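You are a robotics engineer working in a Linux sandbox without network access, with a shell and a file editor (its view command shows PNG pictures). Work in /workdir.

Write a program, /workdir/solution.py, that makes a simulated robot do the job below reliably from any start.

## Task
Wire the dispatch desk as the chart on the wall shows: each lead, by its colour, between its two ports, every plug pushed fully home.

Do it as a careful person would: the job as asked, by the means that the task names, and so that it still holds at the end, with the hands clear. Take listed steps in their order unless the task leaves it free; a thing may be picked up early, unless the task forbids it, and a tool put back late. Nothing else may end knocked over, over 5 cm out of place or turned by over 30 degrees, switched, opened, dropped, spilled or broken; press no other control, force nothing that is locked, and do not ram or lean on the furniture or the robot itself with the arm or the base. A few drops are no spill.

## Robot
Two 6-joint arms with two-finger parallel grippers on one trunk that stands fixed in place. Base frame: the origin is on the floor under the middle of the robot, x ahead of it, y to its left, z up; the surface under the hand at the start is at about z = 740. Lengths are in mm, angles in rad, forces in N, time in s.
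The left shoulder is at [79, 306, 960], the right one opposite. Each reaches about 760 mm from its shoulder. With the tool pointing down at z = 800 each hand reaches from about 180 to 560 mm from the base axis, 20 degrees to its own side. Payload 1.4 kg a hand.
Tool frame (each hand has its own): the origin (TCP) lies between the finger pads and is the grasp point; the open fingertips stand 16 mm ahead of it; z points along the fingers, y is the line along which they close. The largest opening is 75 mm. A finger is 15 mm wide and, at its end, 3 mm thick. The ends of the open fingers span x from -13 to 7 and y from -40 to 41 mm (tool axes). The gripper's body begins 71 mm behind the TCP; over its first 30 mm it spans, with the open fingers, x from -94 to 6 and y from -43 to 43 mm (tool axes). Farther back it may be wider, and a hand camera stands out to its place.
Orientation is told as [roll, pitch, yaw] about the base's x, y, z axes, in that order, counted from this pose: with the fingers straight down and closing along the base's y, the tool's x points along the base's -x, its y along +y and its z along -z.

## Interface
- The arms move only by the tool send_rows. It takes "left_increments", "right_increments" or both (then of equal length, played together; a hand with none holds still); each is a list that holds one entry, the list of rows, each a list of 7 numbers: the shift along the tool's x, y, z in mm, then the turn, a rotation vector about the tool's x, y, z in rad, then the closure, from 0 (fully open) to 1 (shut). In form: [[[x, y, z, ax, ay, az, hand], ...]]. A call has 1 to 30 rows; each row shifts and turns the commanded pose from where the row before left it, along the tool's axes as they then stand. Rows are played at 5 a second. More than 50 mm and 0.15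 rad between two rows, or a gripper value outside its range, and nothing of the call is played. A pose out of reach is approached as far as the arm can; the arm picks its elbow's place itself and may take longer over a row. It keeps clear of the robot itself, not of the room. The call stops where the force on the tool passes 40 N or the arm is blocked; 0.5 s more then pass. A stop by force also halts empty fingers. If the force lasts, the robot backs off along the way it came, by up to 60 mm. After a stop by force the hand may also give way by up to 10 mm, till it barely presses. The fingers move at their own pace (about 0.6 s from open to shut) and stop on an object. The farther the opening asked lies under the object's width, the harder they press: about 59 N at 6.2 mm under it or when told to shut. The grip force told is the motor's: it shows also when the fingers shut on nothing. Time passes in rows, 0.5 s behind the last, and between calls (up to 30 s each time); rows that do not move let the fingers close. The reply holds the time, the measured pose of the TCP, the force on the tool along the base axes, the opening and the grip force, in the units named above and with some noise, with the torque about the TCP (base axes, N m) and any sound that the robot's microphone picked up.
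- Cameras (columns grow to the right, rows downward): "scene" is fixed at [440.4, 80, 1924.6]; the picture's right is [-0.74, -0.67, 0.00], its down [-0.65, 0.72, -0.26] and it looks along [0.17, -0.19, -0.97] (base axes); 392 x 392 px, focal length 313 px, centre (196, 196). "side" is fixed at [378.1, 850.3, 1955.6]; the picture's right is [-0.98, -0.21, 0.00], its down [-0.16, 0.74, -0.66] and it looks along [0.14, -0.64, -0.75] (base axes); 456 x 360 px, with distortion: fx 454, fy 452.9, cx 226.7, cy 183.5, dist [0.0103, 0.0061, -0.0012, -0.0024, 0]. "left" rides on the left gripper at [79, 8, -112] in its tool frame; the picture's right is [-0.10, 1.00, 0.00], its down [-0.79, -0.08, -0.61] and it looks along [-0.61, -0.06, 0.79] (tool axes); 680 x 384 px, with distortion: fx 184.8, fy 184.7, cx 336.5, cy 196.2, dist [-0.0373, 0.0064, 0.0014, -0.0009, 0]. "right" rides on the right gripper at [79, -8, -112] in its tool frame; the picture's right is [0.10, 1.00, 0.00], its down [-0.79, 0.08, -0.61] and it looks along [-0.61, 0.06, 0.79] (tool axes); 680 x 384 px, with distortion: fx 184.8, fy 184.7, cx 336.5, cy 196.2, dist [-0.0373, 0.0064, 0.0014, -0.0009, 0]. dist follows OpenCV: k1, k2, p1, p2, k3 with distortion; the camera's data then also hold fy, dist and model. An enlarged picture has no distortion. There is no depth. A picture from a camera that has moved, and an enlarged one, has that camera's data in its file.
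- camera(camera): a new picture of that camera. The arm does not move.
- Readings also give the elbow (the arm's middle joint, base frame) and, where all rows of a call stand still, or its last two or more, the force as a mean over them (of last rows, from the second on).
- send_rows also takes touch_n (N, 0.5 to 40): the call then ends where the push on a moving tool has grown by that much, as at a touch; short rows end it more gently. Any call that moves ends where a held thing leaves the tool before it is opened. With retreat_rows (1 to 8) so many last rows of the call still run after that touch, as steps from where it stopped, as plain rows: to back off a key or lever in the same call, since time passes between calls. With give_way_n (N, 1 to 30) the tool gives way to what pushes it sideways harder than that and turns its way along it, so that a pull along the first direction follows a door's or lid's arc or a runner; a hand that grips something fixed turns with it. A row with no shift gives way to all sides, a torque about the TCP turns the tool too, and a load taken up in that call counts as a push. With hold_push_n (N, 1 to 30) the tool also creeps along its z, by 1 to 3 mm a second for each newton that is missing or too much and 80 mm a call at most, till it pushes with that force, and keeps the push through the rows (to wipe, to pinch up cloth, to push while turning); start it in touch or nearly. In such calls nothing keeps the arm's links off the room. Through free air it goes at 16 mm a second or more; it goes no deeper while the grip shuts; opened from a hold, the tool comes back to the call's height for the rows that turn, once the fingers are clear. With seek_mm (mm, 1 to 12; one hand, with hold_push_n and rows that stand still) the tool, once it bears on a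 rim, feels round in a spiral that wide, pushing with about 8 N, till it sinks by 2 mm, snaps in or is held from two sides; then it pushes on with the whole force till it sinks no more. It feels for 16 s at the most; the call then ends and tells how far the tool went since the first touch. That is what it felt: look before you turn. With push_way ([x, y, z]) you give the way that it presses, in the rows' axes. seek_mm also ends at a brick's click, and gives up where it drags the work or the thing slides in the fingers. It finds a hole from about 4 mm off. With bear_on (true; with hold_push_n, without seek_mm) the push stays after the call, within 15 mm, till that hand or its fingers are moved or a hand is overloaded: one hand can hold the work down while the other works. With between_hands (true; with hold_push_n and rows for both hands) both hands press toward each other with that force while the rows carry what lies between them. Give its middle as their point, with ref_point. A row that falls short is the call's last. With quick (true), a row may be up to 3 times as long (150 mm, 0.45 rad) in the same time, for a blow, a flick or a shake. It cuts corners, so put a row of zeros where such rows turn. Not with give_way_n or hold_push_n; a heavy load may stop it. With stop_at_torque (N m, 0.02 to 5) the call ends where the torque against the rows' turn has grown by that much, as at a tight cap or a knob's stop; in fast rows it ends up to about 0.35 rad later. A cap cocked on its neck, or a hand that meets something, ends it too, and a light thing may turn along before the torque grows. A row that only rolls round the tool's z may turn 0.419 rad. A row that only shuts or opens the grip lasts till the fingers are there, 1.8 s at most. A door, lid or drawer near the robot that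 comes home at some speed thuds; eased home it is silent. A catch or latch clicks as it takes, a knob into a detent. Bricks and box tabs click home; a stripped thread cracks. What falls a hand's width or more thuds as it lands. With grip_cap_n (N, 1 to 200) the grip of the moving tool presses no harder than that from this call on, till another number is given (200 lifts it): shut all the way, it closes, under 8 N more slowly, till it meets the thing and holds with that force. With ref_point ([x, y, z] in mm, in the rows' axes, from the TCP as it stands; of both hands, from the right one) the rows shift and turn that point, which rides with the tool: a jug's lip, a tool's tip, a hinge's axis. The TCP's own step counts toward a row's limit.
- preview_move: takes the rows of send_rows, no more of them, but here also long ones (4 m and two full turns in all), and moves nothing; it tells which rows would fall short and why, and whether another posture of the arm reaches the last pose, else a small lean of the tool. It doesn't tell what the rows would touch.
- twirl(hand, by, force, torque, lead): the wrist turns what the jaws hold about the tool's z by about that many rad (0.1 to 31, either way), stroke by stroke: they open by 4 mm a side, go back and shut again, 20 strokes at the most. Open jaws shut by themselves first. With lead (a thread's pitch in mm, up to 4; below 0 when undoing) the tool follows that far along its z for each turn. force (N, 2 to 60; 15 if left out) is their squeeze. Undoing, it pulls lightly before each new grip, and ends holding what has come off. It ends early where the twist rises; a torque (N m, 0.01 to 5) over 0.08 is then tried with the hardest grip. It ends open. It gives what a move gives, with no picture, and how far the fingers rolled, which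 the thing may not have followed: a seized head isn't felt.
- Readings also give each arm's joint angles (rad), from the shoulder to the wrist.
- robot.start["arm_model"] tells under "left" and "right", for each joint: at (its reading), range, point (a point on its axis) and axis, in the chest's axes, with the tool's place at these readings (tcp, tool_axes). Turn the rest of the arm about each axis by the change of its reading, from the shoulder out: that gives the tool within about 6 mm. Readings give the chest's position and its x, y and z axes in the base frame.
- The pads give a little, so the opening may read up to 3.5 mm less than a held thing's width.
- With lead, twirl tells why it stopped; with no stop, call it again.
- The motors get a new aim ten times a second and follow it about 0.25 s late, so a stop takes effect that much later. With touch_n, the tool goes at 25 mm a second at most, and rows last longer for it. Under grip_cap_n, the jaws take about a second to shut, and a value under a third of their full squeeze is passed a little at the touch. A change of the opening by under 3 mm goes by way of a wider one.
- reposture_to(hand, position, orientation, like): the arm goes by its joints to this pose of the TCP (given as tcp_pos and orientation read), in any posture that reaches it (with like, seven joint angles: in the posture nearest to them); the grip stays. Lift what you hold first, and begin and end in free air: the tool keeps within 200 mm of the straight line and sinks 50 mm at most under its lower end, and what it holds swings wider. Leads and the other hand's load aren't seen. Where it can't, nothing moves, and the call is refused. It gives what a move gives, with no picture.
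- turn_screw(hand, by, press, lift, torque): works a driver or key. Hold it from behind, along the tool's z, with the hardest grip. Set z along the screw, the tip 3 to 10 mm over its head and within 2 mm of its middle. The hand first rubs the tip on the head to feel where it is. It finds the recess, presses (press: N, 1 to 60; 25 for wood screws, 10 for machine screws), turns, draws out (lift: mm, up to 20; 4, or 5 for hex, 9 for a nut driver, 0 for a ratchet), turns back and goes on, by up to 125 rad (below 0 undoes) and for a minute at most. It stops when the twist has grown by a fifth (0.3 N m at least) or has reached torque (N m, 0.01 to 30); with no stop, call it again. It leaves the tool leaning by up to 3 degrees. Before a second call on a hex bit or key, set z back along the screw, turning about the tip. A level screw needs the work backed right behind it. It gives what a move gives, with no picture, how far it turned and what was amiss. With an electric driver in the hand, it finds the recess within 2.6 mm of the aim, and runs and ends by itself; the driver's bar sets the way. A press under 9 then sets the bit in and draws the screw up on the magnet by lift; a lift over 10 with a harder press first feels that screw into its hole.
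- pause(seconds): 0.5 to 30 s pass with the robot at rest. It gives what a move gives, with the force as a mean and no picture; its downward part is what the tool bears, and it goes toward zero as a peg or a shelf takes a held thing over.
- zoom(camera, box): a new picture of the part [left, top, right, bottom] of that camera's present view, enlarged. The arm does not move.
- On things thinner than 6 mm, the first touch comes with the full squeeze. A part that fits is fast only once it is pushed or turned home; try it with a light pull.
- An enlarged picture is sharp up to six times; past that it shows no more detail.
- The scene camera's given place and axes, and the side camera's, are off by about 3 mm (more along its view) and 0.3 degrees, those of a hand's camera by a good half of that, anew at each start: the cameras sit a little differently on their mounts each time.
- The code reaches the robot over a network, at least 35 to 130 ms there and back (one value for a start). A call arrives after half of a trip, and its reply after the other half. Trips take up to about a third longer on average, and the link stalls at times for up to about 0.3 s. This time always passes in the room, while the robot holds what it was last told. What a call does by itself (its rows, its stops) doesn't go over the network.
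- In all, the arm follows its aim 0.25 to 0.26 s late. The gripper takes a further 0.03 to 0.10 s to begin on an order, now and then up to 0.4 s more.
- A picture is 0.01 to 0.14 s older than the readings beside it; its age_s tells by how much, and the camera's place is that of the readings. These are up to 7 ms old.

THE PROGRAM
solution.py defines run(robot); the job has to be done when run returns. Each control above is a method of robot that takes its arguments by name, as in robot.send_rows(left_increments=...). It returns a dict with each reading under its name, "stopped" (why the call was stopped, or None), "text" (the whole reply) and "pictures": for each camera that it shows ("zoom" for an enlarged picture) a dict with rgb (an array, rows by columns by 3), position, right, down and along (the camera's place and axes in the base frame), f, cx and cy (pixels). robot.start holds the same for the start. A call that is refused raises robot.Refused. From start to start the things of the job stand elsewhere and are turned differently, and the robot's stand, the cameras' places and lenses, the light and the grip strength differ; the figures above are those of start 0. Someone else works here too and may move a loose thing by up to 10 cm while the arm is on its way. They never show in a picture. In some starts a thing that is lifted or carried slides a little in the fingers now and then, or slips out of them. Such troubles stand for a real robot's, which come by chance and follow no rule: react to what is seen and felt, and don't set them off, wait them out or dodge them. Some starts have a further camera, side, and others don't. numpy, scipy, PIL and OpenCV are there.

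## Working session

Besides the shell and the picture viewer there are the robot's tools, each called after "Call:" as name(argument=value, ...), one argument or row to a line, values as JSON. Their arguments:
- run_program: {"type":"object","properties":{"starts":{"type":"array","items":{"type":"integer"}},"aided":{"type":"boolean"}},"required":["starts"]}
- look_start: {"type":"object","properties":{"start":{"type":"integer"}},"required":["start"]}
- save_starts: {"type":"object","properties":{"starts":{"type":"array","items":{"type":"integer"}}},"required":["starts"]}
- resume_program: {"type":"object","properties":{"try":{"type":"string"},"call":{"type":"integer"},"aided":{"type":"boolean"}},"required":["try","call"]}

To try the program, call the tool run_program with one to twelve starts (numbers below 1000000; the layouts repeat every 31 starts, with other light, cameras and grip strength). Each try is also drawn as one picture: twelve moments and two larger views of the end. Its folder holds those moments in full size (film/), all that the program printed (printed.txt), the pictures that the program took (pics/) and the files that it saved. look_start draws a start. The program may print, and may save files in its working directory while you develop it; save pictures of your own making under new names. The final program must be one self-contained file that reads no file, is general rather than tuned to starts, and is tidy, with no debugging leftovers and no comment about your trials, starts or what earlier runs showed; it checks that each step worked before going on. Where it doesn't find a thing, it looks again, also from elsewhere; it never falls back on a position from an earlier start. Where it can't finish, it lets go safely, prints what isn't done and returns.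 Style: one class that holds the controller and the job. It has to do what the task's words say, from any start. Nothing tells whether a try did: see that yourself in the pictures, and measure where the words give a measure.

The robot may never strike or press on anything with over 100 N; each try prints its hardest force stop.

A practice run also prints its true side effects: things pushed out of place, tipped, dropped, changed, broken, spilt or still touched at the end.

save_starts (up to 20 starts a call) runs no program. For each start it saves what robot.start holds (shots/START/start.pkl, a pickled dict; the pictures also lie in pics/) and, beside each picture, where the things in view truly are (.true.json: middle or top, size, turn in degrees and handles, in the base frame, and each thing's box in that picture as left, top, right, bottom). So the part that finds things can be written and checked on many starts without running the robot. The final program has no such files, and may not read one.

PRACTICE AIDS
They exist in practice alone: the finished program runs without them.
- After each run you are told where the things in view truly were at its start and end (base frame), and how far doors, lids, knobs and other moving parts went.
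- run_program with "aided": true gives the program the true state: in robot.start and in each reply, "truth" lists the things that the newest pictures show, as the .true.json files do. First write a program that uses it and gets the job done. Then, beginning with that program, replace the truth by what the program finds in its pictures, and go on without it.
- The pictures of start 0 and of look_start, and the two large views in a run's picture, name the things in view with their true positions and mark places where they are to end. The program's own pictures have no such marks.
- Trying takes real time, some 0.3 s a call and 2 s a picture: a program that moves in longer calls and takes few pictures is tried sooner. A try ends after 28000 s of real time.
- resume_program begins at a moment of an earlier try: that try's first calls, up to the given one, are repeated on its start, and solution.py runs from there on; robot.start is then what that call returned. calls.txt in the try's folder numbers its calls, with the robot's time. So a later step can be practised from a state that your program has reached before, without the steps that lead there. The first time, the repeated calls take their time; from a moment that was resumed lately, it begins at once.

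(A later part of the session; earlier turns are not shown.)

```bash
cd /workdir && cat src/n_job.py | sed -n 1,420p
```

```text
    # ---- finding the devices

    def look_at_front(self, hand, names, slant):
        """Measures the first of these fronts that the hand gets near, which also teaches the filter about the arm."""
        rise = 70 if any(port.filled for port in self.ports) else 25
        for name, yaw in product(names, (slant, slant / 2)):
            front = apply(self.device(name), (0, 0, DEVICES[name].level))
            tool = leaning(front + about("z", yaw) @ (-115, 0, rise), yaw, 48)
            if self.room(hand, tool) > 0.08 and clearance(hand_points(hand.arm, tool, 75), self.obstacles()) > 20:
                self.travel(hand, tool)
                picture = self.close_view(hand, front, 320)
                if name not in self.track(hand, picture):
                    self.discover(hand, picture, [name])
                return

    def find_devices(self):
        """Both hands scan the row of devices, and then look at it closely from three sides."""
        self.doubt, unseen = self.first_doubt.copy(), set(DEVICES)
        for across, hand in product((170, 300, 20, 430), self.hands):
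            if unseen or across == 170:
                self.park()
                hand.opening, hand.fingers_seen = 75.0, False
                self.travel(hand, leaning((350, across * hand.side, DESK + 165), 0, 38))
                unseen -= self.discover(hand, self.close_view(hand, apply(self.tool(hand), (-45, 0, 190)), 600), DEVICES)
        for hand in sorted(self.hands, key=lambda each: each.parked):
            row = sorted(self.known, key=lambda name: -hand.side * self.device(name)[1, 3])
            for names, slant in ((row[1:] + row, 45), (row, -45), (row[::-1], -50)):
                self.look_at_front(hand, names, slant * hand.side)
            self.park()
        self.calibrated, self.registered, self.failures = True, False, 0

    # ---- mapping the desk

    def shadows(self, camera, points, boxes):
        """The part of a grid of desk points that some boxes hide from a camera."""
        hidden = np.zeros(points.shape[:2], np.uint8)
        for frame, low, high in boxes:
            spots = cast(camera, apply(frame, corners(*zip(low, high)))) - points[0, 0]
            cv2.fillConvexPoly(hidden, cv2.convexHull(np.int32(spots[:, 1::-1].round())), 1)
        return hidden > 0

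    def survey(self):
        """Maps the desk before the devices from above."""
        self.park()
        fronts = np.array([self.device(name)[:2, 3] for name in self.known])
        points = desk_points(np.round(fronts.min(0) - (310, 230)), np.round(fronts.max(0) + (60, 200)))
        scene = self.robot.start["pictures"]["scene"]
        pixels, tiles = project(scene, apply(inverse(camera_pose(scene)), points)), []
        for own in np.array_split(np.arange(points.shape[1]), 3):
            wide = slice(max(own[0] - 35, 0), own[-1] + 35)
            first, last = pixels[:, wide].min((0, 1)), pixels[:, wide].max((0, 1))
            picture = self.enlarged("scene", (first + last) / 2, len(scene["rgb"]) / (last - first).max())
            tiles.append(Record(picture=picture, own=own, wide=wide))
        self.desk = Record(points=points, tiles=tiles)
        self.draw_map()
        if not self.registered:
            self.register()
            self.draw_map()

    def draw_map(self):
        """Marks the bare desk, its front edge, the part that is free of things, the leads and the wired loops."""
        desk, top = self.desk, np.zeros(self.desk.points.shape, np.float32)
        for tile in desk.tiles:
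            desk.camera = tile.camera = shifted(camera_pose(tile.picture), (*self.state[self.scene], 0))
            view = self.view("scene", tile.picture, tile.camera, "black")
            top[:, tile.own] = seen_at(view, view.balanced, desk.points[:, tile.own])
        hidden = self.shadows(desk.camera, desk.points, map(self.box, self.known))
        taken = self.shadows(desk.camera, desk.points, self.obstacles())
        desk.tints = np.log(blur(top, 1.0) / DESK_COLOUR + 0.01)
        desk.bare = (np.ptp(desk.tints, axis=2) < 0.1) & (np.abs(desk.tints[..., 1] + 0.3) < 0.5)
        desk.edge = desk.points[np.argmax(desk.bare.mean(1) > 0.6), 0, 0]
        desk.front = np.median([self.device(name)[0, 3] for name in self.known])
        desk.things = ndimage.maximum_filter(ndimage.uniform_filter(np.float32(desk.bare | taken), 41) < 0.07, 45)
        desk.shown = ~ndimage.maximum_filter(hidden, 7) & ~desk.things & (desk.points[..., 0] >= desk.edge) & top.any(2)
        desk.free = desk.shown & ~ndimage.maximum_filter(taken, 7)
        desk.leads = {colour: np.float32(likeness(top, colour) * desk.shown) for colour in CHART}
        desk.plugs = {colour: ndimage.maximum_filter(blur(lead, 3.5) > 0.68, 7) & (lead > 0.5)
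                      for colour, lead in desk.leads.items()}
        wired = sum(lead * (not self.open_ports(colour)) for colour, lead in desk.leads.items())
        desk.in_loop = np.maximum.accumulate(blur(wired, 1.5) > 0.5)
        self.trace_leads()

    def register(self):
        """Ties the view from above to the hands' view, by the devices' fronts and the power box's sides."""
        def residual(state):
            moved = state - self.state
            return np.array([(moved[self.devices[name][:2]] - moved[self.scene]) @ normal - offset
                             for name, normal, offset in edges]) / 3

        desk, edges = self.desk, []
        sides = [(name, self.device(name), 45, ~desk.bare, (inverse(self.device(name)) @ desk.camera)[0, 3] > 0)
                 for name in sorted(self.known)]
        if "power" in self.known:
            box, (_, width, height) = self.device("power"), DEVICES["power"].size
            lid = np.median(self.on_map(desk.tints, cast(desk.camera, apply(box, corners(35, range(-40, 41), height)))), 0)
            sides += [("power", box @ flat(35, way * (width / 2 - 4), -90 * way, 0), 10,
                       np.abs(desk.tints - lid).max(2) < 0.14, True) for way in (1, -1)]
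        for name, frame, span, cover, at_top in sides:
            spots = apply(frame, corners(range(-45, 45), np.linspace(-span, span, 15), DEVICES[name].size[2] * at_top))
            profile = self.on_map(cover, cast(desk.camera, spots)).reshape(15, -1).mean(0)
            steps = np.convolve(profile, np.repeat([0.1, -0.1], 10), "valid")
            if steps.max() > 0.6:
                edges.append((name, frame[:2, 0], steps.argmax() - 35.5))
        if edges:
            self.state, self.doubt, _ = self.revised([self.scene, *self.devices.values()], residual)
        self.registered = True

    def on_map(self, image, points):
        spots = np.atleast_2d(points)[None, :, :2] - self.desk.points[0, 0, :2]
        return sample(np.float32(image), spots[..., ::-1])[0]

    def distance_map(self, colour):
        """How far each place on the desk is from all but the lead of this colour."""
        others = sum(lead for name, lead in self.desk.leads.items() if name != colour)
        return ndimage.distance_transform_edt(self.desk.free & (blur(others, 1.0) < 0.4))

    def trace_leads(self):
        """Follows each lead over the desk, and notes where it runs under others.

        Where a third lead has come to hide a crossing, that is taken to be as it was.
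        """
        desk, earlier = self.desk, self.crossings
        inland = np.minimum(ndimage.distance_transform_edt(desk.shown), 40) - 5
        pieces = {colour: lead_pieces(lead * (inland > 0), np.minimum(sum(desk.leads.values()) - lead, 1))
                  for colour, lead in desk.leads.items()}
        gaps = {colour: ndimage.distance_transform_edt(labels == 0) for colour, labels in pieces.items() if labels.any()}
        desk.cables = {colour: [found[::3] for found in find_cable(desk.leads[colour] * (gap < 4), desk.points)]
                       for colour, gap in gaps.items()}
        desk.courses, self.crossings = {}, []
        for colour in gaps:
            pixels, hidden = follow_lead(pieces[colour], np.min(list(gaps.values()), 0) < 6, inland)
            desk.courses[colour] = desk.points[tuple(pixels.T)]
            for step in hidden:
                line = np.linspace(*desk.courses[colour][step:step + 2], 21)[2:-2]
                off = {name: np.mean(self.on_map(gaps[name], line)) for name in gaps if name != colour}
                known = [old.upper for old in earlier if old.lower == colour and cdist([old.place], line).min() < 8]
                self.crossings += [Record(lower=colour, upper=name, place=line.mean(0)) for name in off
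                                   if off[name] <= (8 if name in known else min(3, *off.values()))]

    def unseated(self, colour, camera, plugs):
        """Leaves out those of the plugs seen by a camera that are in a port."""
        seats = cast(camera, np.reshape([middle_of(self.port_pose(port)) for port in self.ports
                                         if port.filled and port.colour == colour], (-1, 3)))
        return [plug for plug in plugs if abs(heading(plug.pose)) > 40
                or (np.linalg.norm(seats - middle_of(plug.pose), axis=1) > 22).all()]

    def search_from_above(self, colour):
        """The loose plugs of a colour in the last survey's pictures."""
        plugs = []
        for tile, kind in product(self.desk.tiles, {port.kind for port in self.open_ports(colour)}):
            plugs += find_lying(self.view("scene", tile.picture, tile.camera, colour), kind,
                                self.desk.points[:, tile.wide], self.desk.free[:, tile.wide])
        return self.unseated(colour, self.desk.camera, plugs)

    def search_by_hand(self, colour):
        """Looks over the desk with the hand cameras, for plugs that are hidden from above."""
        points, plugs = self.desk.points, []
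        for hand in self.hands:
            hand.opening = 75.0
            for y in np.linspace(*points[0, [0, -1], 1], 9)[1::2]:
                if y * hand.side >= 0:
                    self.travel(hand, leaning((self.desk.front - 110, y, DESK + 190), 0, 8))
                    picture = self.close_view(hand, (self.desk.front - 120, y, DESK), 520)
                    self.track(hand, picture)
                    view = self.view(hand.name, picture, self.camera(hand), colour)
                    hidden = self.shadows(view.camera, points, self.obstacles())
                    allowed = (points[..., 0] > self.desk.edge - 10) & ~(hidden | self.desk.things)
                    for kind in {port.kind for port in self.open_ports(colour)}:
                        plugs += self.unseated(colour, view.camera, find_lying(view, kind, points, allowed))
            self.park()
        return plugs

    # ---- planning

    def open_ports(self, colour):
        return [port for port in self.ports
                if port.colour == colour and not port.filled and port.device in self.known]

    def partner(self, port):
        return next(other for other in self.ports if other.colour == port.colour and other is not port)

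    def sockets(self, colour):
        return np.array([self.port_pose(port)[:3, 3] for port in self.ports if port.colour == colour])

    def too_far_aside(self, colour, places):
        """Whether a lead that is held down at these places would not reach both of its ports."""
        return np.abs(places[..., 1:2] - self.sockets(colour)[:, 1]).sum(-1) > CABLES[colour] - 60

    def loop(self, colour):
        """About where a lead will lie once it is plugged in."""
        (first, second), run = self.sockets(colour)[:, :2], np.linspace(-1, 1, 81)[:, None]
        depth = TAIL + 0.47 * np.sqrt(CABLES[colour] * max(CABLES[colour] - np.linalg.norm(first - second), 0))
        return (first + second + (first - second) * np.sin(run * np.pi / 2)) / 2 - (1 - np.abs(run) ** 2.3) * (depth, 0)

    def harm(self, colour, other):
        """How much wiring a lead hinders a loose one: by lifting it, looping over it or dragging over it."""
        if not {colour, other} <= self.desk.courses.keys():
            return 0.0
        course, loop = self.desk.courses[other], self.loop(colour)
        plugs = course[cdist(course, course[[0, -1]]).min(1) < BODY]
        inside = [cv2.pointPolygonTest(np.float32(loop), tuple(place[:2]), True)
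                  for place in course[self.too_far_aside(other, course)]]
        return (2.5 * any((each.lower, each.upper) == (colour, other) for each in self.crossings)
                + ramp(cdist(plugs[:, :2], loop).min(), 35, 10) + ramp(max(inside, default=-99), -20, 10)
                + 0.5 * ramp(np.mean(course[:, 0]) - np.mean(self.desk.courses[colour][:, 0]), -20, 20))

    def next_lead(self):
        """A lead that is begun comes first, else the first in the order that does the least harm."""
        def cost(order):
            ports = self.open_ports(order[0])
            begun = len(ports) == 1 or any(port.plug_seen is not None for port in ports)
            return (sum(harms[pair] for pair in combinations(order, 2)) - 5 * begun
                    + 0.6 * max(0, self.setbacks[order[0]] - 2))

        loose = [colour for colour in CHART if self.open_ports(colour) and self.setbacks[colour] < 30]
        harms = {pair: self.harm(*pair) for pair in permutations(loose, 2)}
        return min(permutations(loose), key=cost)[0] if loose else None

    def assign(self, colour, plugs):
        """Pairs a lead's open ports with the plugs that are to go into them."""
        def misfit(port, plug):
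            place = middle_of(plug.pose)
            cost = 300 * (1 - plug.merit) + 0.00015 * min(abs(place[1] - self.port_pose(port)[1, 3]), 600) ** 2
            if port.plug_seen is not None:
                cost += 0.4 * min(np.linalg.norm(place - port.plug_seen) - 120, 0)
            return cost + 300 * (1 - plug.merit) * sum(same_plug(plug.pose, old.plug) for old in self.tried if old.phantom)

        options = [[(port, plug) for plug in plugs if plug.kind == port.kind] for port in self.open_ports(colour)]
        choices = [[pair] for pairs in options for pair in pairs]
        if len(options) == 2:
            choices += [[one, other] for one, other in product(*options)
                        if not same_plug(one[1].pose, other[1].pose)]
        return min([[]] + choices, key=lambda choice: sum(misfit(*pair) - 230 for pair in choice))

    def can_plug(self, hand, port, tool_on_plug, margin):
        """Whether a hand that holds a plug like this reaches the port and stays clear of the devices."""
        home = self.port_pose(port) @ tool_on_plug
        before = self.port_pose(port) @ pose(None, (-60, 0, 25)) @ tool_on_plug
        shape = apply(home, hand_shape(16))
        return (self.room(hand, home) > 0.1 + margin / 200 and self.room(hand, before) > 0.03 + margin / 200
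                and min(clearance(shape, [self.box(port.device)]), clearance(shape, self.obstacles()) + 7) > margin
                and shape[:, 2].min() > DESK + 10)

    def can_grasp(self, hand, tool):
        """The joint room of a grasp, and how near the hand comes to things on its way down."""
        room = self.room(hand, tool)
        if room >= 0.06:
            room = min(room, self.room(hand, shifted(tool, UP * HOVER)))
        if room < 0.06:
            return room, -99.0
        shape = hand_points(hand.arm, tool, 28)
        return room, clearance(np.vstack([shape + UP * rise for rise in range(0, 80, 10)]), self.obstacles())

    def clutter(self, colour, kind, plug, at):
        """How much else lies where the fingers would grip a plug; a cable close along it counts 1, a plug more."""
        half = PLUGS[kind].width / 2
        spots = corners(np.arange(-8, 9) - at, np.arange(-half - 9, half + 9.1), 0)
        beside, spots = np.abs(spots[:, 1]) - half, apply(plug, spots)
        cables = sum(self.on_map(lead, spots) * (name != colour or np.sign(beside - 4))
                     for name, lead in self.desk.leads.items())
        plugs = sum(self.on_map(thick, spots) for name, thick in self.desk.plugs.items() if name != colour)
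        weights = ramp(beside, 9, 4) * (beside > -2) / 65
        return min(2.0, ramp(cables, 0.3, 0.8) @ weights) + 8 * plugs @ weights

    def covered(self, colour, kind, plug):
        """Whether another lead runs over a plug, where it would be caught between the fingers."""
        beside = np.outer((-1, 1), np.arange(3, 9) + PLUGS[kind].width / 2).ravel()
        zones = [apply(plug, corners(range(-32, -2), across, 0)) for across in ((-3, 0, 3), beside)]
        return any(all((self.on_map(lead, zone) > 0.45).sum() >= least for zone, least in zip(zones, (4, 14)))
                   for name, lead in self.desk.leads.items() if name != colour)

    def snared(self, colour, end):
        """How far this end of a lead lies beyond a wired one that holds it down too far from its ports."""
        home = self.sockets(colour)[0, 1]
        places = [each.place for each in self.crossings if each.lower == colour and not self.open_ports(each.upper)]
        return max([np.linalg.norm(end - place) for place in places if self.too_far_aside(colour, place)
                    and (end[1] - place[1]) * (place[1] - home) > 0], default=0.0)

    def meets_wiring(self, colour):
        """Whether a lead touches another one that is plugged in."""
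        wired = np.any([self.desk.leads[port.colour] > 0.5 for port in self.ports
                        if port.filled and port.colour != colour], axis=0)
        return (ndimage.maximum_filter(self.desk.leads[colour] > 0.5, 15) & wired).sum() > 20

    def best_grasp(self, port, plug):
        """The best way to take a plug: fit for plugging if that can be had, else for laying it aside."""
        level = lying(plug.kind, middle_of(plug.pose), heading(plug.pose))
        if ((self.tugs[port.colour] < 1 and self.covered(port.colour, plug.kind, level))
                or (self.tugs[port.colour] < 2 and self.snared(port.colour, middle_of(level)))):
            return None
        clutter = {at: self.clutter(port.colour, plug.kind, level, at) for at in (GRIP_AT, 23, 14, 7)}
        tried = [old for old in self.tried if old.port.colour == port.colour and same_plug(level, old.plug)]
        options = []
        for hand, lean, yaw, at, tilt in product(self.hands, (LEAN, LEAN + 6, 20, 0, -20), (0, 180), clutter,
                                                 (0, 14, -14)):
            on_plug = grasp_on(PLUGS[plug.kind].height, yaw, lean, at)
            tool = level @ pose(about("x", tilt)) @ on_plug
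            room, space = self.can_grasp(hand, tool)
            if space < 0:
                continue
            crowded = clutter[at] >= 0.25
            direct = (lean >= LEAN and yaw == 0 and at >= GRIP_AT and not (crowded and plug.kind == "barrel")
                      and self.can_plug(hand, port, on_plug, 7.0))
            way = (hand.name, lean, yaw, at, tilt)
            cost = (abs(at - GRIP_AT) * 4 + lean - LEAN + 150 * clutter[at] + 6 * abs(tilt) if direct else
                    110 + abs(at - 14) + abs(lean - 10) / 2 + yaw / 3 + 60 * clutter[at] + 3 * abs(tilt))
            cost += 300 * max(0, 0.18 - room) + 10 * max(0, 14 - space)
            cost += sum(40 * old.phantom + 12 * sum(new == used for new, used in zip(way, old.way)) for old in tried)
            options.append(Record(hand=hand, port=port, way=way, plug=level, tool=tool, cost=cost, direct=direct,
                                  gap=6.0 if clutter[at] > 0.03 else 10.0, crowded=crowded, phantom=False))
        options.sort(key=lambda grasp: grasp.cost)
        if not options or options[0].direct:
            return next(iter(options), None)
        return min({grasp.hand.name: grasp for grasp in options[::-1] if not grasp.direct}.values(),
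                   key=lambda grasp: grasp.cost + 0.5 * self.resting_place(
                       grasp.hand, port, level, inverse(level) @ grasp.tool, False)[0])

    def next_grasp(self, pairs):
        """Chooses among a lead's plugs; the end that pulls the other after it is the better."""
        grasps = [grasp for grasp in (self.best_grasp(*pair) for pair in pairs) if grasp and grasp.cost < 400]
        return min(grasps, default=None, key=lambda grasp: grasp.cost - sum(
            np.linalg.norm(middle_of(plug.pose) - self.port_pose(grasp.port)[:3, 3])
            for port, plug in pairs if port is not grasp.port))

    def resting_place(self, hand, port, here, on_plug, on_side):
        """Where to lay a plug taken from here so that a hand can take it for plugging, as (cost, pose).

        Its cable may turn it back some way. One that is held on its side is set on an edge, to fall flat.
        """
        wanted = grasp_on(PLUGS[port.kind].height, 0, LEAN, GRIP_AT)
        takers = [taker for taker in self.hands if self.room(taker, self.port_pose(port) @ wanted) > 0.12]
        before = apply(self.port_pose(port), (-130, 0, 0))[:2]
        anchor = apply(self.port_pose(self.partner(port)), (-TAIL - 30, 0, 0))[:2]
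        spots = corners(np.arange(self.desk.edge + 90, self.desk.front - 75, 11),
                        self.desk.points[0, 80:-80:17, 1], 0)[:, :2]
        moves = spots - middle_of(here)[:2]
        berth = 32 + 0.5 * np.maximum(0, spots[:, 0] - self.desk.front + 150)
        costs = (0.4 * np.linalg.norm(moves, axis=1) + 0.4 * np.maximum(0, -moves @ here[:2, 0])
                 + 0.35 * np.linalg.norm(spots - before, axis=1) + 30 * self.on_map(self.desk.in_loop, spots)
                 + 4 * np.maximum(0, berth - self.on_map(self.distance_map(port.colour), spots)))
        if self.partner(port).filled:
            slack = max(np.linalg.norm(place - anchor) for place in (middle_of(here)[:2], before))
            costs += 8 * np.maximum(0, np.linalg.norm(spots - anchor, axis=1) - max(slack - 30, 150))
        best = 999, here
        for index, yaw, roll in product(np.argsort(costs)[:240:3], range(-120, 121, 20), (52, -52) if on_side else (0,)):
            level = lying(port.kind, spots[index], yaw)
            untwists = roll * (level[:2, 1] @ (anchor - spots[index])) * (-1) ** (port.rolls // 2) <= 0
            cost = costs[index] + 0.5 * abs(wrap(yaw - heading(here))) + 0.1 * abs(yaw) + 150 * (not untwists)
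            if cost > best[0]:
                continue
            trailing = np.degrees(np.arctan2(*(spots[index] - apply(here, (-125, 0, 0))[:2])[::-1]))
            sprung = lying(port.kind, spots[index], yaw + np.clip(0.7 * wrap(trailing - yaw), -27, 27))
            cost += 2 * max(0, abs(wrap(trailing - yaw)) - 90)
            for plug in (level, sprung):
                cost += 200 * max(0, 0.4 - max([self.room(taker, plug @ wanted) for taker in takers], default=0))
            if cost > best[0]:
                continue
            spot = lying(port.kind, spots[index], yaw, 0, 90 + roll) @ pose(about("x", -90)) if roll else level
            room, space = self.can_grasp(hand, spot @ on_plug)
            cost += (200 * max(0, 0.15 - room) + 150 * self.clutter(port.colour, port.kind, level, GRIP_AT)
                     + 13 * max(0, 18 - clearance(apply(level @ wanted, hand_shape(28)), self.obstacles())))
            if space >= 14 and cost < best[0]:
                best = cost, spot
        return best

    # ---- taking a plug and laying it down

    def look_at_lying(self, hand, colour, kinds, guess):
        """The plug that a hand sees near a guess; one that points the other way has to fit clearly better."""
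        view = self.view(hand.name, self.close_view(hand, middle_of(guess), 150), self.camera(hand), colour)
        best = None
        for yaws, handicap in ((range(-24, 25, 6), 0.0), ((170, 180, 190), 0.12)):
            fits = [fit_lying(view, kind, [lying(kind, middle_of(guess), heading(guess) + yaw) for yaw in yaws],
                              grid((26, 1.3), (26, 1.3), (0, 1))) for kind in kinds]
            if max(fit.merit for fit in fits) < 0.96:
                fits = [fit_tilted(view, fit) for fit in fits]
            fit = max(fits, key=lambda each: each.merit)
            if not best or fit.merit > best.merit + handicap:
                best = fit
            if best.merit > 0.85:
                break
        return best

    def line_up(self, grasp, kinds):
        """Looks at a plug from just above its grasp, twice if it lies off; returns it and how to grip it."""
        hand, colour, tool, guess = grasp.hand, grasp.port.colour, grasp.tool, grasp.plug
        hand.opening = 40.0
        for lowest in (OVER_WIRING, 0.0):
            self.travel(hand, shifted(tool, UP * HOVER), lowest)
            if not hand.fingers_seen:
                self.look_at_fingers(hand)
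            plug = self.look_at_lying(hand, colour, kinds, guess)
            (direction, pitch, roll), (_, lean, yaw, at, tilt) = attitude(plug.pose), grasp.way
            if plug.merit < 0.6 or abs(wrap(direction - heading(guess))) > 90:
                grasp.phantom = True
                raise RuntimeError(f"the {colour} plug does not lie as it was seen")
            plug.across, plug.height = PLUGS[plug.kind].width, PLUGS[plug.kind].height
            if abs(roll) > 55:
                plug.across, plug.height, roll = plug.height, plug.across, roll - np.sign(roll) * 90
            if abs(roll) > 14:
                tilt = np.clip(roll - np.sign(roll) * 10, -30, 30)
            on_plug = grasp_on(plug.height - 2 * HIGH_GRIP * grasp.crowded, yaw, lean, at)
            tool, guess = turned(middle_of(plug.pose), direction, np.clip(pitch - 5, 0, 15), tilt) @ on_plug, plug.pose
            if self.room(hand, tool) < 0.01:
                raise RuntimeError(f"the {colour} plug lies out of the wrist's reach")
            if np.linalg.norm(twist_between(self.tool(hand), shifted(tool, UP * HOVER)) / spread(14, 12)) < 1:
                break
        return plug, on_plug, tool, plug.across + grasp.gap + abs(roll - tilt) / 6

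    def descend(self, hand, tool, lowest=-14.0):
        """Lowers the tool through a pose until it bears lightly on something; returns how far above it ends."""
        rise = self.tool(hand)[2, 3] - tool[2, 3]
        for _ in range(16):
            self.steer(hand, shifted(tool, UP * max(min(rise - 3.5, 0.55 * rise), lowest)), max(3.0, rise / 5))
            before, rise = rise, self.tool(hand)[2, 3] - tool[2, 3]
            bearing = self.readings[f"{hand.name}_wrist_force"][2]
            if bearing > (2.8 if before - rise < 1.7 else 5.0):
                self.command(hand, self.read_angles(hand) + self.tension(hand) * 2 / bearing)
                break
```

```bash
cd /workdir && cat src/n_job.py | sed -n 420,760p
```

```text
                break
            if rise < lowest + 0.9:
                break
        return rise

    def reach_down(self, hand, tool, opening, level=DESK):
        """Sets the fingertips on what lies at this level, the tool having this pose as seen from above."""
        hand.opening = opening
        tool = shifted(tool, UP * (level - apply(tool, hand_shape(round(opening)))[:, 2].min()))
        rise = self.descend(hand, tool)
        if rise > 8.5:
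            raise RuntimeError("something lies under the fingers")
        return shifted(tool, UP * rise)

    def close_on(self, hand, expected):
        """Grips a plug; where more is caught, the fingers slide down close along it and grip again."""
        width = self.grip(hand, 0.0)
        if width > expected - 0.4:
            self.grip(hand, width + 7)
            tool = self.tool(hand)
            self.command(hand, self.angles_for(hand, shifted(tool, UP * 8)))
            self.grip(hand, expected + 2.5)
            self.command(hand, self.angles_for(hand, shifted(tool, -UP * 3)), 4.0)
            width = self.grip(hand, 0.0)
        return width + PAD_GIVE

    def take(self, grasp):
        """Grips a plug and lifts it; returns the port that this plug turns out to be for.

        Where it lies crowded, the fingers feel for its top and grip it above the cables beside it.
        """
        hand, colour = grasp.hand, grasp.port.colour
        ports = {port.kind: port for port in self.open_ports(colour) + [grasp.port]}
        plug, on_plug, tool, opening = self.line_up(grasp, ports)
        if grasp.crowded:
            on_top = self.reach_down(hand, tool, 2.0, DESK + plug.height)
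            self.command(hand, self.angles_for(hand, shifted(on_top, UP * 8)))
            self.grip(hand, opening)
            self.descend(hand, shifted(on_top, UP * (HIGH_GRIP - plug.height)), 0.0)
        else:
            self.reach_down(hand, tool, opening)
        width = self.close_on(hand, plug.across)
        if not 8.5 < width < 21:
            grasp.phantom = True
            raise RuntimeError(f"the fingers did not close on the {colour} plug")
        misfit, kind, on_side = min((abs(size - width) + 0.5 * (kind != plug.kind), kind, on_side) for kind in ports
                                    for on_side, size in enumerate((PLUGS[kind].width, PLUGS[kind].height)))
        if misfit > 1.4:
            kind, on_side = plug.kind, plug.across < plug.height
        gripped = self.tool(hand) @ inverse(on_plug)
        gripped[2, 3] += np.clip((middle_of(plug.pose) - middle_of(gripped))[2] / 2, -2, 1)
        hand.plug = Record(colour=colour, kind=kind, on_side=on_side, taken_from=gripped, views={},
                           square=misfit <= 1.4 and not (grasp.crowded and kind == "barrel"),
                           in_camera=inverse(self.camera(hand)) @ gripped)
        self.command(hand, self.angles_for(hand, shifted(self.tool(hand), UP * HOVER)), 12.0)
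        self.check_hold(hand)
        return ports[kind]

    def measure_hold(self, hand, where, least, picture=None):
        """Fits the plug between the fingers, anew if it has slid, and keeps a fit that scores well enough."""
        plug = hand.plug
        picture = picture or self.close_view(hand, middle_of(self.camera(hand) @ plug.in_camera), 75)
        view = plug.views[where] = self.view(hand.name, picture, pose(), plug.colour)
        for _ in range(3):
            prior = plug.in_camera
            fit = fit_held(view, [other for other in plug.views.values() if other is not view], plug.kind, prior)
            if fit.score > least:
                plug.in_camera = fit.pose
            if np.linalg.norm(twist_between(prior, plug.in_camera)[3:]) < 0.07:
                break
        return fit.score

    def let_go(self, hand):
        """Opens the fingers a little and draws them back."""
        hand.plug = None
        self.grip(hand, np.clip(self.readings[f"{hand.name}_opening"] + 12, 20.0, 40.0))
        drawn = self.tool(hand) @ pose(None, (0, 0, -24))
        back, up = (self.angles_for(hand, tool) for tool in (drawn, shifted(drawn, UP * 22)))
        self.play(hand, self.ramp_to(hand, joint_angles(hand.arm, hand.aim), back, 9.0)
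                  + self.ramp_to(hand, back, up, 12.0))

    def lay_down(self, hand, port):
        """Lays the held plug in a good place, or as far on the way there as it gets."""
        on_plug = inverse(self.held(hand))
        spot = self.resting_place(hand, port, hand.plug.taken_from, on_plug, hand.plug.on_side)[1]
        tool = spot @ on_plug
        port.rolls += hand.plug.on_side
        port.plug_seen = middle_of(spot)
        try:
            self.travel(hand, shifted(tool, UP * 20), 80.0)
        except RuntimeError:
            tool = shifted(self.tool(hand), UP * (tool - self.tool(hand))[2, 3])
            raise
        finally:
            if hand.plug:
                self.descend(hand, tool)
                self.let_go(hand)

    def overhang(self, colour):
        """Where a lead's cable runs over the desk's front edge, if it does."""
        spots = find_cable(self.desk.leads[colour], self.desk.points)[0]
        inward = spots[:, 0] - self.desk.edge
        for spot in spots[inward < 11]:
            if (np.linalg.norm(spots[inward > 22] - spot, axis=1) < 45).any():
                return spot
        return None

    def anchors(self, colour):
        """Where a lead's cable leaves those of its plugs that are in."""
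        return np.reshape([apply(self.port_pose(port), (-TAIL - 10, 0, 0)) for port in self.ports
                           if port.filled and port.colour == colour], (-1, 3))

    def cable(self, colour):
        """Places along a lead's cable in the last survey, and its directions there."""
        if colour not in self.desk.cables or len(self.desk.cables[colour][0]) == 0:
            raise RuntimeError(f"the {colour} cable is nowhere on the desk")
        return self.desk.cables[colour]

    def far_end(self, colour):
        """Where a lead's cable is last seen, going from the plug that is in or else from either end."""
        spots = self.cable(colour)[0]
        start = next(iter(self.anchors(colour)), self.desk.courses[colour][-(self.setbacks[colour] % 2)])
        lengths = along_cable(spots, start)
        return spots[np.argmax(lengths * (lengths < CABLES[colour] + TAIL))]

    def cable_grasp(self, colour, end):
        """How to grip a lead's cable near a loose end, and how much of it then lies on either side.

        A cable that touches itself looks shorter than it is, so each further tug counts on more slack.
        """
        spots, directions = self.cable(colour)
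        trails, slack = along_cable(spots, end), np.full(len(spots), np.inf)
        for anchor in cast(self.desk.camera, self.anchors(colour)):
            slack = np.minimum(along_cable(spots, anchor) + 30 * (self.tugs[colour] - 1), CABLES[colour] + 20 - trails)
        berth = self.on_map(self.distance_map(colour), spots)
        costs = (np.abs(trails - 45 - 12 * (self.setbacks[colour] % 3)) + 70 * self.on_map(self.desk.in_loop, spots)
                 + 4 * np.maximum(0, self.snared(colour, end) + 20 - trails)
                 + 8 * np.maximum(0, 16 - berth) + 60 * np.maximum(0, 9 - berth))
        for index, lean, hand, yaw in product(np.argsort(costs)[::2], (0, 20, -20), self.hands, (0, 180)):
            if slack[index] > 72:
                tool = flat(*spots[index, :2], directions[index] + yaw) @ grasp_on(0, 0, lean, 0)
                room, space = self.can_grasp(hand, tool)
                if room > 0.2 and space > 12:
                    return Record(hand=hand, tool=tool, spot=spots[index], trail=trails[index], slack=slack[index])
        raise RuntimeError(f"the {colour} lead is out of reach")

    def tug_goal(self, colour, end, grasp, reach):
        """Where to take a gripped cable so that its loose end trails at least `reach` mm, and into the open."""
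        spot = grasp.spot
        goals = corners(self.desk.front - np.arange(90, 220, 20), spot[1] + np.arange(-180, 181, 20), spot[2])
        lengths = np.linalg.norm(end - goals, axis=1) + 1
        drawn = lengths - grasp.trail
        ends = end + (goals - end) * np.maximum(0, drawn / lengths)[:, None]
        costs = (np.maximum(2 * (reach - drawn), (drawn - reach) / 2)
                 + 0.5 * (np.linalg.norm(goals - spot, axis=1) - drawn)
                 + 3 * np.maximum(0, 35 - self.on_map(self.distance_map(colour), ends))
                 + 40 * self.on_map(self.desk.in_loop, ends)
                 + 8 * np.maximum(0, cdist(goals, self.anchors(colour)) - 0.88 * grasp.slack).sum(1))
        for goal in goals[np.argsort(costs)]:
            if self.can_grasp(grasp.hand, shifted(grasp.tool, goal - spot))[1] > 12:
                return shifted(grasp.tool, goal - spot)
        return grasp.tool

    def tug(self, colour, end):
        """Draws a lead by its cable into the open, when the plug at this end cannot be seen or taken."""
        self.tugs[colour] += 1
        for port in self.open_ports(colour):
            port.plug_seen, port.fumbles = None, 0
        grasp = self.cable_grasp(colour, end)
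        hand = grasp.hand
        hand.opening, hand.wary = 40.0, True
        self.travel(hand, shifted(grasp.tool, UP * HOVER))
        view = self.view(hand.name, self.close_view(hand, grasp.spot, 150), self.camera(hand), colour)
        points = desk_points(grasp.spot - 35, grasp.spot + 35) - UP * 3.5
        seen = find_cable(seen_at(view, view.like, points), points)[0] - grasp.spot
        if len(seen) == 0:
            raise RuntimeError(f"the {colour} cable does not lie where it was seen")
        grasp.tool = shifted(grasp.tool, seen[np.linalg.norm(seen, axis=1).argmin()] * (1, 1, 0))
        reach = 200 if end[0] < self.desk.edge + 11 else np.clip(self.snared(colour, end) + 45, 70, 200)
        goal = self.tug_goal(colour, end, grasp, reach)
        self.reach_down(hand, grasp.tool, 15.0)
        self.grip(hand, 0.0)
        self.travel(hand, shifted(goal, UP * 12), max(50, reach / 2))
        self.let_go(hand)

    # ---- turning a plug that lay on its side

    def meeting_place(self, hand, port):
        """Where to offer the held plug to the other hand, and two grips on its nose a quarter turn apart."""
        def fits(each, tool):
            shape = hand_points(each.arm, tool, 40)
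            return (self.room(each, tool) > 0.1 and clearance(shape, self.obstacles()) > 22
                    and shape[:, 2].min() > DESK + 45)

        partner = self.partner(port)
        tied = partner.filled and port.colour in SHORT_LEADS
        root = apply(self.port_pose(partner) if tied else hand.plug.taken_from, (-TAIL - 70, 0, 0))
        plugs = [turned(place, -yaw * hand.side, pitch) for yaw, pitch in product((70, 90, 110), (-15, -30))
                 for place in corners(range(280, 421, 20), range(-300, 301, 25), (DESK + 110, DESK + 135))]
        for plug in sorted(plugs, key=lambda each: np.linalg.norm(apply(each, (-TAIL - 50, 0, 0)) - root)):
            if fits(hand, plug @ inverse(self.held(hand))):
                nose = plug @ leaning((FINGERTIP[0, 2] - NOSE_GRIP, 0, 0), 180, 90)
                for roll in range(0, 360, 90):
                    grips = [nose @ pose(about("z", roll + quarter)) for quarter in (0, 90)]
                    if all(fits(self.other(hand), tool @ pose(None, (0, 0, -back)))
                           for tool, back in product(grips, (0, HOVER))):
                        return plug, grips[::(-1) ** port.rolls]
        raise RuntimeError(f"the hands cannot meet to turn the {port.colour} plug")

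    def find_offered(self, hand, grips):
        """How far from its reckoned pose the other hand sees the held plug, from before both of its grips."""
        helper, shifts, scores = self.other(hand), grid((15, 1), (15, 1), (15, 1)), []
        plug = self.tool(hand) @ self.held(hand) @ pose(about("x", 90))
        for tool in grips:
            self.travel(helper, tool @ pose(None, (0, 0, -HOVER)))
            view = self.view(helper.name, self.close_view(helper, plug[:3, 3], 130), self.camera(helper), hand.plug.colour)
            scores.append(outline_scores(view, hand.plug.kind, plug, shifts))
        best = np.argmax(sum(scores) - np.linalg.norm(shifts, axis=1) / 50)
        if min(each[best] for each in scores) < 0.15:
            raise RuntimeError(f"the {helper.name} hand does not see the {hand.plug.colour} plug")
        return plug[:3, 3] + shifts[best]

    def grip_nose(self, helper, tool, across):
        """Closes the fingers on a plug from the front, ever farther on till they feel its body's width."""
        for ahead in (-20, -8):
            self.steer(helper, tool @ pose(None, (0, 0, ahead)), 12.0)
        for ahead in range(0, 13, 3):
            self.steer(helper, tool @ pose(None, (0, 0, ahead)))
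            excess = self.grip(helper, 0.0) + PAD_GIVE - across
            if excess > 2:
                break
            if excess > -1.4:
                return
            self.grip(helper, 40.0)
        raise RuntimeError(f"the {helper.name} hand got no hold of the plug")

    def hand_back(self, hand, rolled):
        """The other hand rolls the plug between the opened fingers, which grip it again clear of that hand."""
        for back in (0, 4, 8):
            self.grip(hand, 32.0)
            for pace in (20.0, 8.0, 8.0):
                self.steer(self.other(hand), rolled @ pose(None, (0, 0, -back)), pace)
            width = self.grip(hand, 0.0) + PAD_GIVE
            if width < PLUGS[hand.plug.kind].width + 1.5:
                break
        return width

    def turn_flat(self, hand, port):
        """The other hand takes the held plug by its nose, gives it a quarter turn and hands it back."""
        helper, size = self.other(hand), PLUGS[port.kind]
        plug, (first, last) = self.meeting_place(hand, port)
        port.rolls += 1
        self.travel(hand, plug @ inverse(self.held(hand)), 80.0)
        helper.opening = 40.0
        try:
            shift = self.find_offered(hand, (last, first)) - plug[:3, 3]
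            self.grip_nose(helper, shifted(first, shift), size.width if abs(first[2, 1]) > 0.5 else size.height)
            depth = -apply(inverse(self.tool(hand) @ self.held(hand)) @ self.tool(helper), FINGERTIP[0])[0]
            drawn = pose(None, (0, 0, -0.7 * max(0, depth - NOSE_GRIP)))
            width = self.hand_back(hand, self.tool(helper) @ inverse(first) @ last @ drawn)
        finally:
            self.let_go(helper)
            self.park(helper)
        self.check_hold(hand)
        hand.plug.on_side = width < (size.width + size.height) / 2

    # ---- plugging

    def tip(self, hand, port):
        """Where the held plug's tip is: how deep in the port, and how far left of it and above it."""
        return apply(inverse(self.port_pose(port)) @ self.tool(hand) @ self.held(hand),
                     (PLUGS[port.kind].tip[0], 0, 0))

    def tool_at(self, hand, port, tip):
        """The tool's pose that holds the plug square to its port, with the tip at this place."""
        return (self.port_pose(port) @ pose(None, np.subtract(tip, (PLUGS[port.kind].tip[0], 0, 0)))
                @ inverse(self.held(hand)))

    def line_of_sight(self, hand):
        """The way from the camera to the held plug's tip, in the plug's axes, per mm of depth."""
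        way = (PLUGS[hand.plug.kind].tip[0], 0, 0) - inverse(hand.plug.in_camera)[:3, 3]
        return way / way[0]

    def look_at_port(self, hand, port, width, fresh=None):
        """Measures the port's front; returns the picture."""
        picture = self.close_view(hand, apply(self.port_pose(port), (0, 0.2 * port.across, -8)), width)
        if port.device not in self.track(hand, picture, fresh) and not fresh:
            self.loosen(self.devices[port.device], (12, 12, 6))
            if port.device not in self.track(hand, picture):
                return None
        return picture

    def bring(self, hand, port, lowest):
        """Carries the plug to a place beside its port, from where the front is measured."""
        side = np.sign(apply(inverse(self.port_pose(port)), self.port_pose(self.partner(port))[:3, 3])[1])
        self.loosen(self.devices[port.device], (1, 1, 0.5))
        for tip in ((-48, 32 * side, 22), (-48, -32 * side, 36)):
            self.travel(hand, self.tool_at(hand, port, tip), lowest)
            picture = self.look_at_port(hand, port, 240)
            if picture:
                self.measure_hold(hand, "beside the port", 1.1, picture)
                return
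        self.calibrated = False
        raise RuntimeError(f"the {port.device} is not where it was")

    def off_course(self, hand, port, offset):
        """How far the tip is from the camera's line of sight to a point of the port's mouth."""
        tip = self.tip(hand, port)
        return tip - offset - tip[0] * self.line_of_sight(hand)

    def advance(self, hand, port, step, correction=(0, 0, 0)):
        """Moves the aim on by a step in the port's axes; the three big joints alone add a correction."""
        tool, way = self.tool(hand), self.port_pose(port)[:3, :3]
        change = self.angles_for(hand, shifted(tool, way @ step)) - self.angles_for(hand, tool)
        _, axes, points = arm_chain(hand.arm, joint_angles(hand.arm, tool))
        change[:3] += np.linalg.solve(np.cross(axes, tool[:3, 3] - points)[:3].T, way @ correction)
        self.ease(hand, joint_angles(hand.arm, hand.aim) + change, 4.0)

    def aim(self, hand, port, offset):
        """Moves the tip up to the mouth of the port, and comes up anew until pictures show it on course.

        It goes along the camera's line of sight, so that an error in the plug's distance does no harm,
        and in even steps, so that the play and the friction of the joints stay taken up the same way.
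        """
        def miss():
            return np.abs(self.off_course(hand, port, offset)).max()

        def glide(depth):
            for _ in range(6):
                if self.tip(hand, port)[0] < depth - 1.4:
                    self.advance(hand, port, 2.8 * self.line_of_sight(hand), -0.6 * self.off_course(hand, port, offset))

        for again in range(4):
            for depth, pace in ((-29, 12.0), (-21, 4.0), (-15, 4.0)):
                self.steer(hand, self.tool_at(hand, port, offset + depth * self.line_of_sight(hand)), pace)
                self.check_lag(hand)
            glide(-9.5)
            self.measure_hold(hand, "before the port", 1.1, self.look_at_port(hand, port, 140, port.device))
            if not self.can_plug(hand, port, inverse(self.held(hand)), -3.0):
                raise RuntimeError(f"the {port.colour} plug has slid in the fingers")
            askew = np.linalg.norm(twist_between(self.tool(hand), self.tool_at(hand, port, offset))[3:])
```

```bash
cd /workdir && cat src/n_job.py | sed -n 760,1200p
```

```text
            askew = np.linalg.norm(twist_between(self.tool(hand), self.tool_at(hand, port, offset))[3:])
            if again == 3 or (miss() < 2.8 and askew < 0.06):
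                unsure = miss() > 1.2
                glide(-3.5)
                if unsure:
                    self.look_at_port(hand, port, 140, port.device)
                if miss() < 1.1 + 0.2 * again:
                    return

    def feed(self, hand, port, offset):
        """Goes on until the tip meets resistance."""
        correction = -0.6 * self.off_course(hand, port, offset)
        for depth in np.arange(self.tip(hand, port)[0], 12, 3):
            self.advance(hand, port, 3 * self.line_of_sight(hand) * (1, depth < 1.5, depth < 1.5), correction)
            correction = np.zeros(3)
            if self.tip(hand, port)[0] < depth + 0.5:
                break

    def press(self, hand, port, push, down=0.0):
        """Winds up the soft joints so that the tip pushes into the port and down, the plug staying square."""
        tool = self.tool_at(hand, port, self.tip(hand, port))
        force = self.port_pose(port)[:3, :3] @ (push, 0, -down)
        point = apply(self.held(hand), (PLUGS[port.kind].tip[0] - 2, 0, 0))
        angles = (self.angles_for(hand, tool)
                  + joint_torques(hand.arm, joint_angles(hand.arm, tool), force, point) / STIFFNESS)
        played = self.play(hand, self.ramp_to(hand, joint_angles(hand.arm, hand.aim), angles, 40.0))
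        self.check_hold(hand)
        return played

    def push_home(self, hand, port, entered):
        """Pushes ever harder, and also down so that the device stays put; returns whether it snapped.

        The push ends early where the tip slides off, the device gives way or the tip has not entered.
        """
        self.heard.discard("snap")
        depths = [self.tip(hand, port)[0]]
        for push in (5, 8, 11, 13, 15, 17, 19, 21):
            played = self.press(hand, port, push, 1.1 * (push - 5))
            depth, left, up = self.tip(hand, port)
            depths.append(depth)
            if ("snap" in self.heard or not played or abs(left) > 8 or up < -6.5
                    or depth - depths[0] - FLEX * (push - 3) > PLUGS[port.kind].tip[0] + 2
                    or (push >= 13 and not entered and depth - depths[1] < 0.15 * (push - 5))):
                break
        self.press(hand, port, 0.0)
        self.loosen(self.devices[port.device], (2, 1.5, 1))
        return "snap" in self.heard

    def press_tight(self, hand, port):
        """Presses a plug the rest of its way, for it snaps a little before it is home, and lets go."""
        for push in (9, 15, 15, 15, 0):
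            self.press(hand, port, push, 1.1 * max(0, push - 5))
        self.let_go(hand)

    def back_out(self, hand, port):
        """Pulls lightly; returns whether the plug came free, which one that is home does not."""
        first = self.tip(hand, port)[0]
        for pull in (2.0, 3.5, 5.0, 6.5, 8.0):
            self.press(hand, port, -pull, -0.7 * pull)
            if self.tip(hand, port)[0] + FLEX * pull < first - 4:
                self.command(hand, self.angles_for(hand, self.tool_at(hand, port, (-30, 0, 10))), 15.0)
                return True
        self.press(hand, port, 0.0)
        return False

    def grip_in_port(self, hand, port, plug, shifts):
        """Grips a plug that hangs in its port, the tool coming by way of these shifts."""
        on_plug = grasp_on(PLUGS[port.kind].height, 0, LEAN, GRIP_AT)
        plug, hand.plug = self.port_pose(port) if plug is None else plug, None
        self.grip(hand, PLUGS[port.kind].width + 12)
        for shift in shifts:
            self.steer(hand, plug @ pose(None, shift) @ on_plug, 15.0)
        self.grip(hand, 0.0)
        hand.plug = Record(colour=port.colour, kind=port.kind, on_side=False, taken_from=plug, views={},
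                           in_camera=inverse(on_plug @ self.camera_on_tool(hand)))
        self.check_hold(hand)

    def seat(self, hand, port):
        """Pushes the plug home and lets go, or else draws it out; one that jams is gripped anew, squarely."""
        for again in (False, True):
            if again:
                self.grip_in_port(hand, port, self.port_pose(port) @ pose(None, (-4, 0, 0)), [(0, 0, 0)] * 2)
            if self.push_home(hand, port, again):
                port.snapped = True
            elif self.back_out(hand, port):
                port.snapped = False
                return
            if port.snapped:
                break
        port.filled, port.plug_seen, self.failures = True, None, 0
        self.press_tight(hand, port)

    def plug_in(self, hand, port):
        for again in range(3):
            if again:
                self.measure_hold(hand, "drawn back", 0.9)
                if self.held(hand)[2, 0] < np.sin(np.radians(LEAN - 7)):
                    raise RuntimeError(f"the {port.colour} plug has tipped in the fingers")
            offset = AIMS[port.misses % len(AIMS)]
            self.bring(hand, port, 0 if again else 75 if self.partner(port).filled or port.colour in SHORT_LEADS else 110)
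            self.aim(hand, port, offset)
            self.feed(hand, port, offset)
            self.seat(hand, port)
            if port.filled:
                return
            port.misses += 1
            self.failures += 1
        raise RuntimeError(f"the {port.colour} plug did not go into the {port.device}")

    # ---- checking the plugs that are in

    def shows_plug(self, port):
        """Whether the last survey shows the lead's colour before this port."""
        spots = apply(self.port_pose(port), corners(range(-28, -13, 2), (-3, 0, 3), 3)
                      + grid((0, 1), (14, 2), (0, 1))[:, None])
        views = [self.view("scene", tile.picture, tile.camera, port.colour) for tile in self.desk.tiles]
        return max(seen_at(view, view.like, spots).mean(1).max() for view in views) > 0.6

    def look_at_seated(self, port):
        """Brings a hand before a port; returns it, and the pose of the plug there if that stands out."""
        on_plug = grasp_on(PLUGS[port.kind].height, 0, LEAN, GRIP_AT)
        hand = max(self.hands, key=lambda each: self.room(each, self.port_pose(port) @ on_plug))
        self.park(self.other(hand))
        hand.opening, hand.wary = 40.0, True
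        self.travel(hand, self.port_pose(port) @ pose(None, (-25, 0, 75)) @ on_plug)
        picture = self.look_at_port(hand, port, 200)
        if not picture:
            self.calibrated = False
            raise RuntimeError(f"the {port.device} is not where it was")
        home = self.port_pose(port)
        score, plug = search_plug(self.view(hand.name, picture, self.camera(hand), port.colour), port.kind,
                                  [home @ pose(about("z", yaw), (-5, 0, 0)) for yaw in range(-12, 13, 4)],
                                  grid((7, 0.5), (2, 0.5), (0, 1)) @ home[:3, :3].T)[0]
        return hand, plug if score > 0.4 else None

    def inspect(self, port):
        """Looks closely at a plug that may have come loose, and pushes it home again if it still hangs in.

        One that shows from above but does not stand out from its device is tried with the fingers.
        """
        port.inspected = True
        hand, plug = self.look_at_seated(port)
        if plug is None or (inverse(self.port_pose(port)) @ plug)[0, 3] < -2.5:
            snapped, port.snapped, port.filled = port.snapped, False, False
            if plug is not None or self.shows_plug(port):
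                self.grip_in_port(hand, port, plug, FROM_ABOVE)
                port.snapped = snapped
                self.seat(hand, port)
                if hand.plug:
                    self.lay_down(hand, port)

    def tighten(self, port):
        """Presses a plug home once more, as later work may have eased it out by tugging at its lead."""
        self.in_doubt.append(port)
        hand, plug = self.look_at_seated(port)
        self.grip_in_port(hand, port, plug, FROM_ABOVE)
        self.press_tight(hand, port)
        self.in_doubt.pop()

    def check_plugs(self):
        """Inspects the plugs that are in doubt; returns whether there were any."""
        if "pop" in self.heard:
            self.heard.discard("pop")
            self.in_doubt = [port for port in self.ports if port.filled]
        self.in_doubt = self.in_doubt or [port for port in self.ports if port.filled and not port.inspected
                                          and not (port.snapped and self.shows_plug(port))]
        any_in_doubt = bool(self.in_doubt)
        self.in_doubt.sort(key=lambda port: self.port_pose(port)[1, 3])
        while self.in_doubt:
            self.inspect(self.in_doubt.pop())
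        return any_in_doubt

    def tighten_plugs(self):
        """Goes along the plugs once the work on the leads is over; returns whether any were left."""
        self.to_tighten = [port for port in self.to_tighten if port.filled]
        any_left = bool(self.to_tighten)
        self.to_tighten.sort(key=lambda port: self.port_pose(port)[1, 3])
        while self.to_tighten and "pop" not in self.heard:
            self.tighten(self.to_tighten.pop())
        return any_left

    # ---- the job

    def handle(self, grasp):
        """Takes one plug, and plugs it in or lays it where it can be taken for that."""
        hand = grasp.hand
        hand.wary = grasp.crowded or self.meets_wiring(grasp.port.colour)
        self.tugs[grasp.port.colour] = 0
        self.tried.append(grasp)
        grasp.port.fumbles += 1
        port = self.take(grasp)
        try:
            if hand.plug.square and self.can_plug(hand, port, inverse(self.held(hand)), 0.0):
                if hand.plug.on_side:
                    self.turn_flat(hand, port)
                if not hand.plug.on_side:
                    self.measure_hold(hand, "lifted", 0.6)
                    if self.can_plug(hand, port, inverse(self.held(hand)), 1.0):
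                        self.plug_in(hand, port)
        finally:
            if hand.plug:
                self.lay_down(hand, port)
        grasp.port.fumbles = 0

    def work_on(self, colour):
        """Brings a lead one step on: takes one of its plugs, or else tugs it to where that can be done."""
        self.setbacks[colour] += 1
        for search in (self.search_from_above, self.search_by_hand):
            pairs = self.assign(colour, search(colour))
            ends = [middle_of(plug.pose) for _, plug in pairs if plug.merit > 0.75]
            hanging = self.overhang(colour) if len(ends) < len(self.open_ports(colour)) else None
            if hanging is not None and not (ends and self.setbacks[colour] % 3 == 0):
                return self.tug(colour, hanging)
            grasp = self.next_grasp(pairs)
            if grasp:
                return self.handle(grasp) if grasp.port.fumbles < 2 else self.tug(colour, middle_of(grasp.plug))
            if ends:
                return self.tug(colour, ends[self.setbacks[colour] % len(ends)])
        return self.tug(colour, self.far_end(colour))

    def step(self):
        """Looks at the desk and does the next thing; returns whether there was anything to do."""
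        if not self.calibrated or self.failures >= 5:
            self.find_devices()
        if not self.known:
            return False
        self.survey()
        if self.check_plugs():
            return True
        colour = self.next_lead()
        if colour:
            self.to_tighten = list(self.ports)
            self.work_on(colour)
        return bool(colour) or self.tighten_plugs()

    def attempt(self, action, *arguments):
        """Returns what an action returns, or None after telling why it did not work out."""
        try:
            return action(*arguments)
        except (RuntimeError, self.robot.Refused) as setback:
            print(f"Setback: {setback}.")
            self.failures += 1
            return None

    def run(self):
        for _ in range(110):
            busy = self.attempt(self.step)
            if busy is None:
                for hand in self.hands:
                    if not hand.parked:
                        self.attempt(self.let_go, hand)
            elif not busy:
                break
        self.attempt(self.park)
        for port in self.ports:
            if not (port.filled and port.snapped):
                print(f"Not done: the {port.colour} lead has not snapped into the {port.device}'s {port.label} port.")
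```

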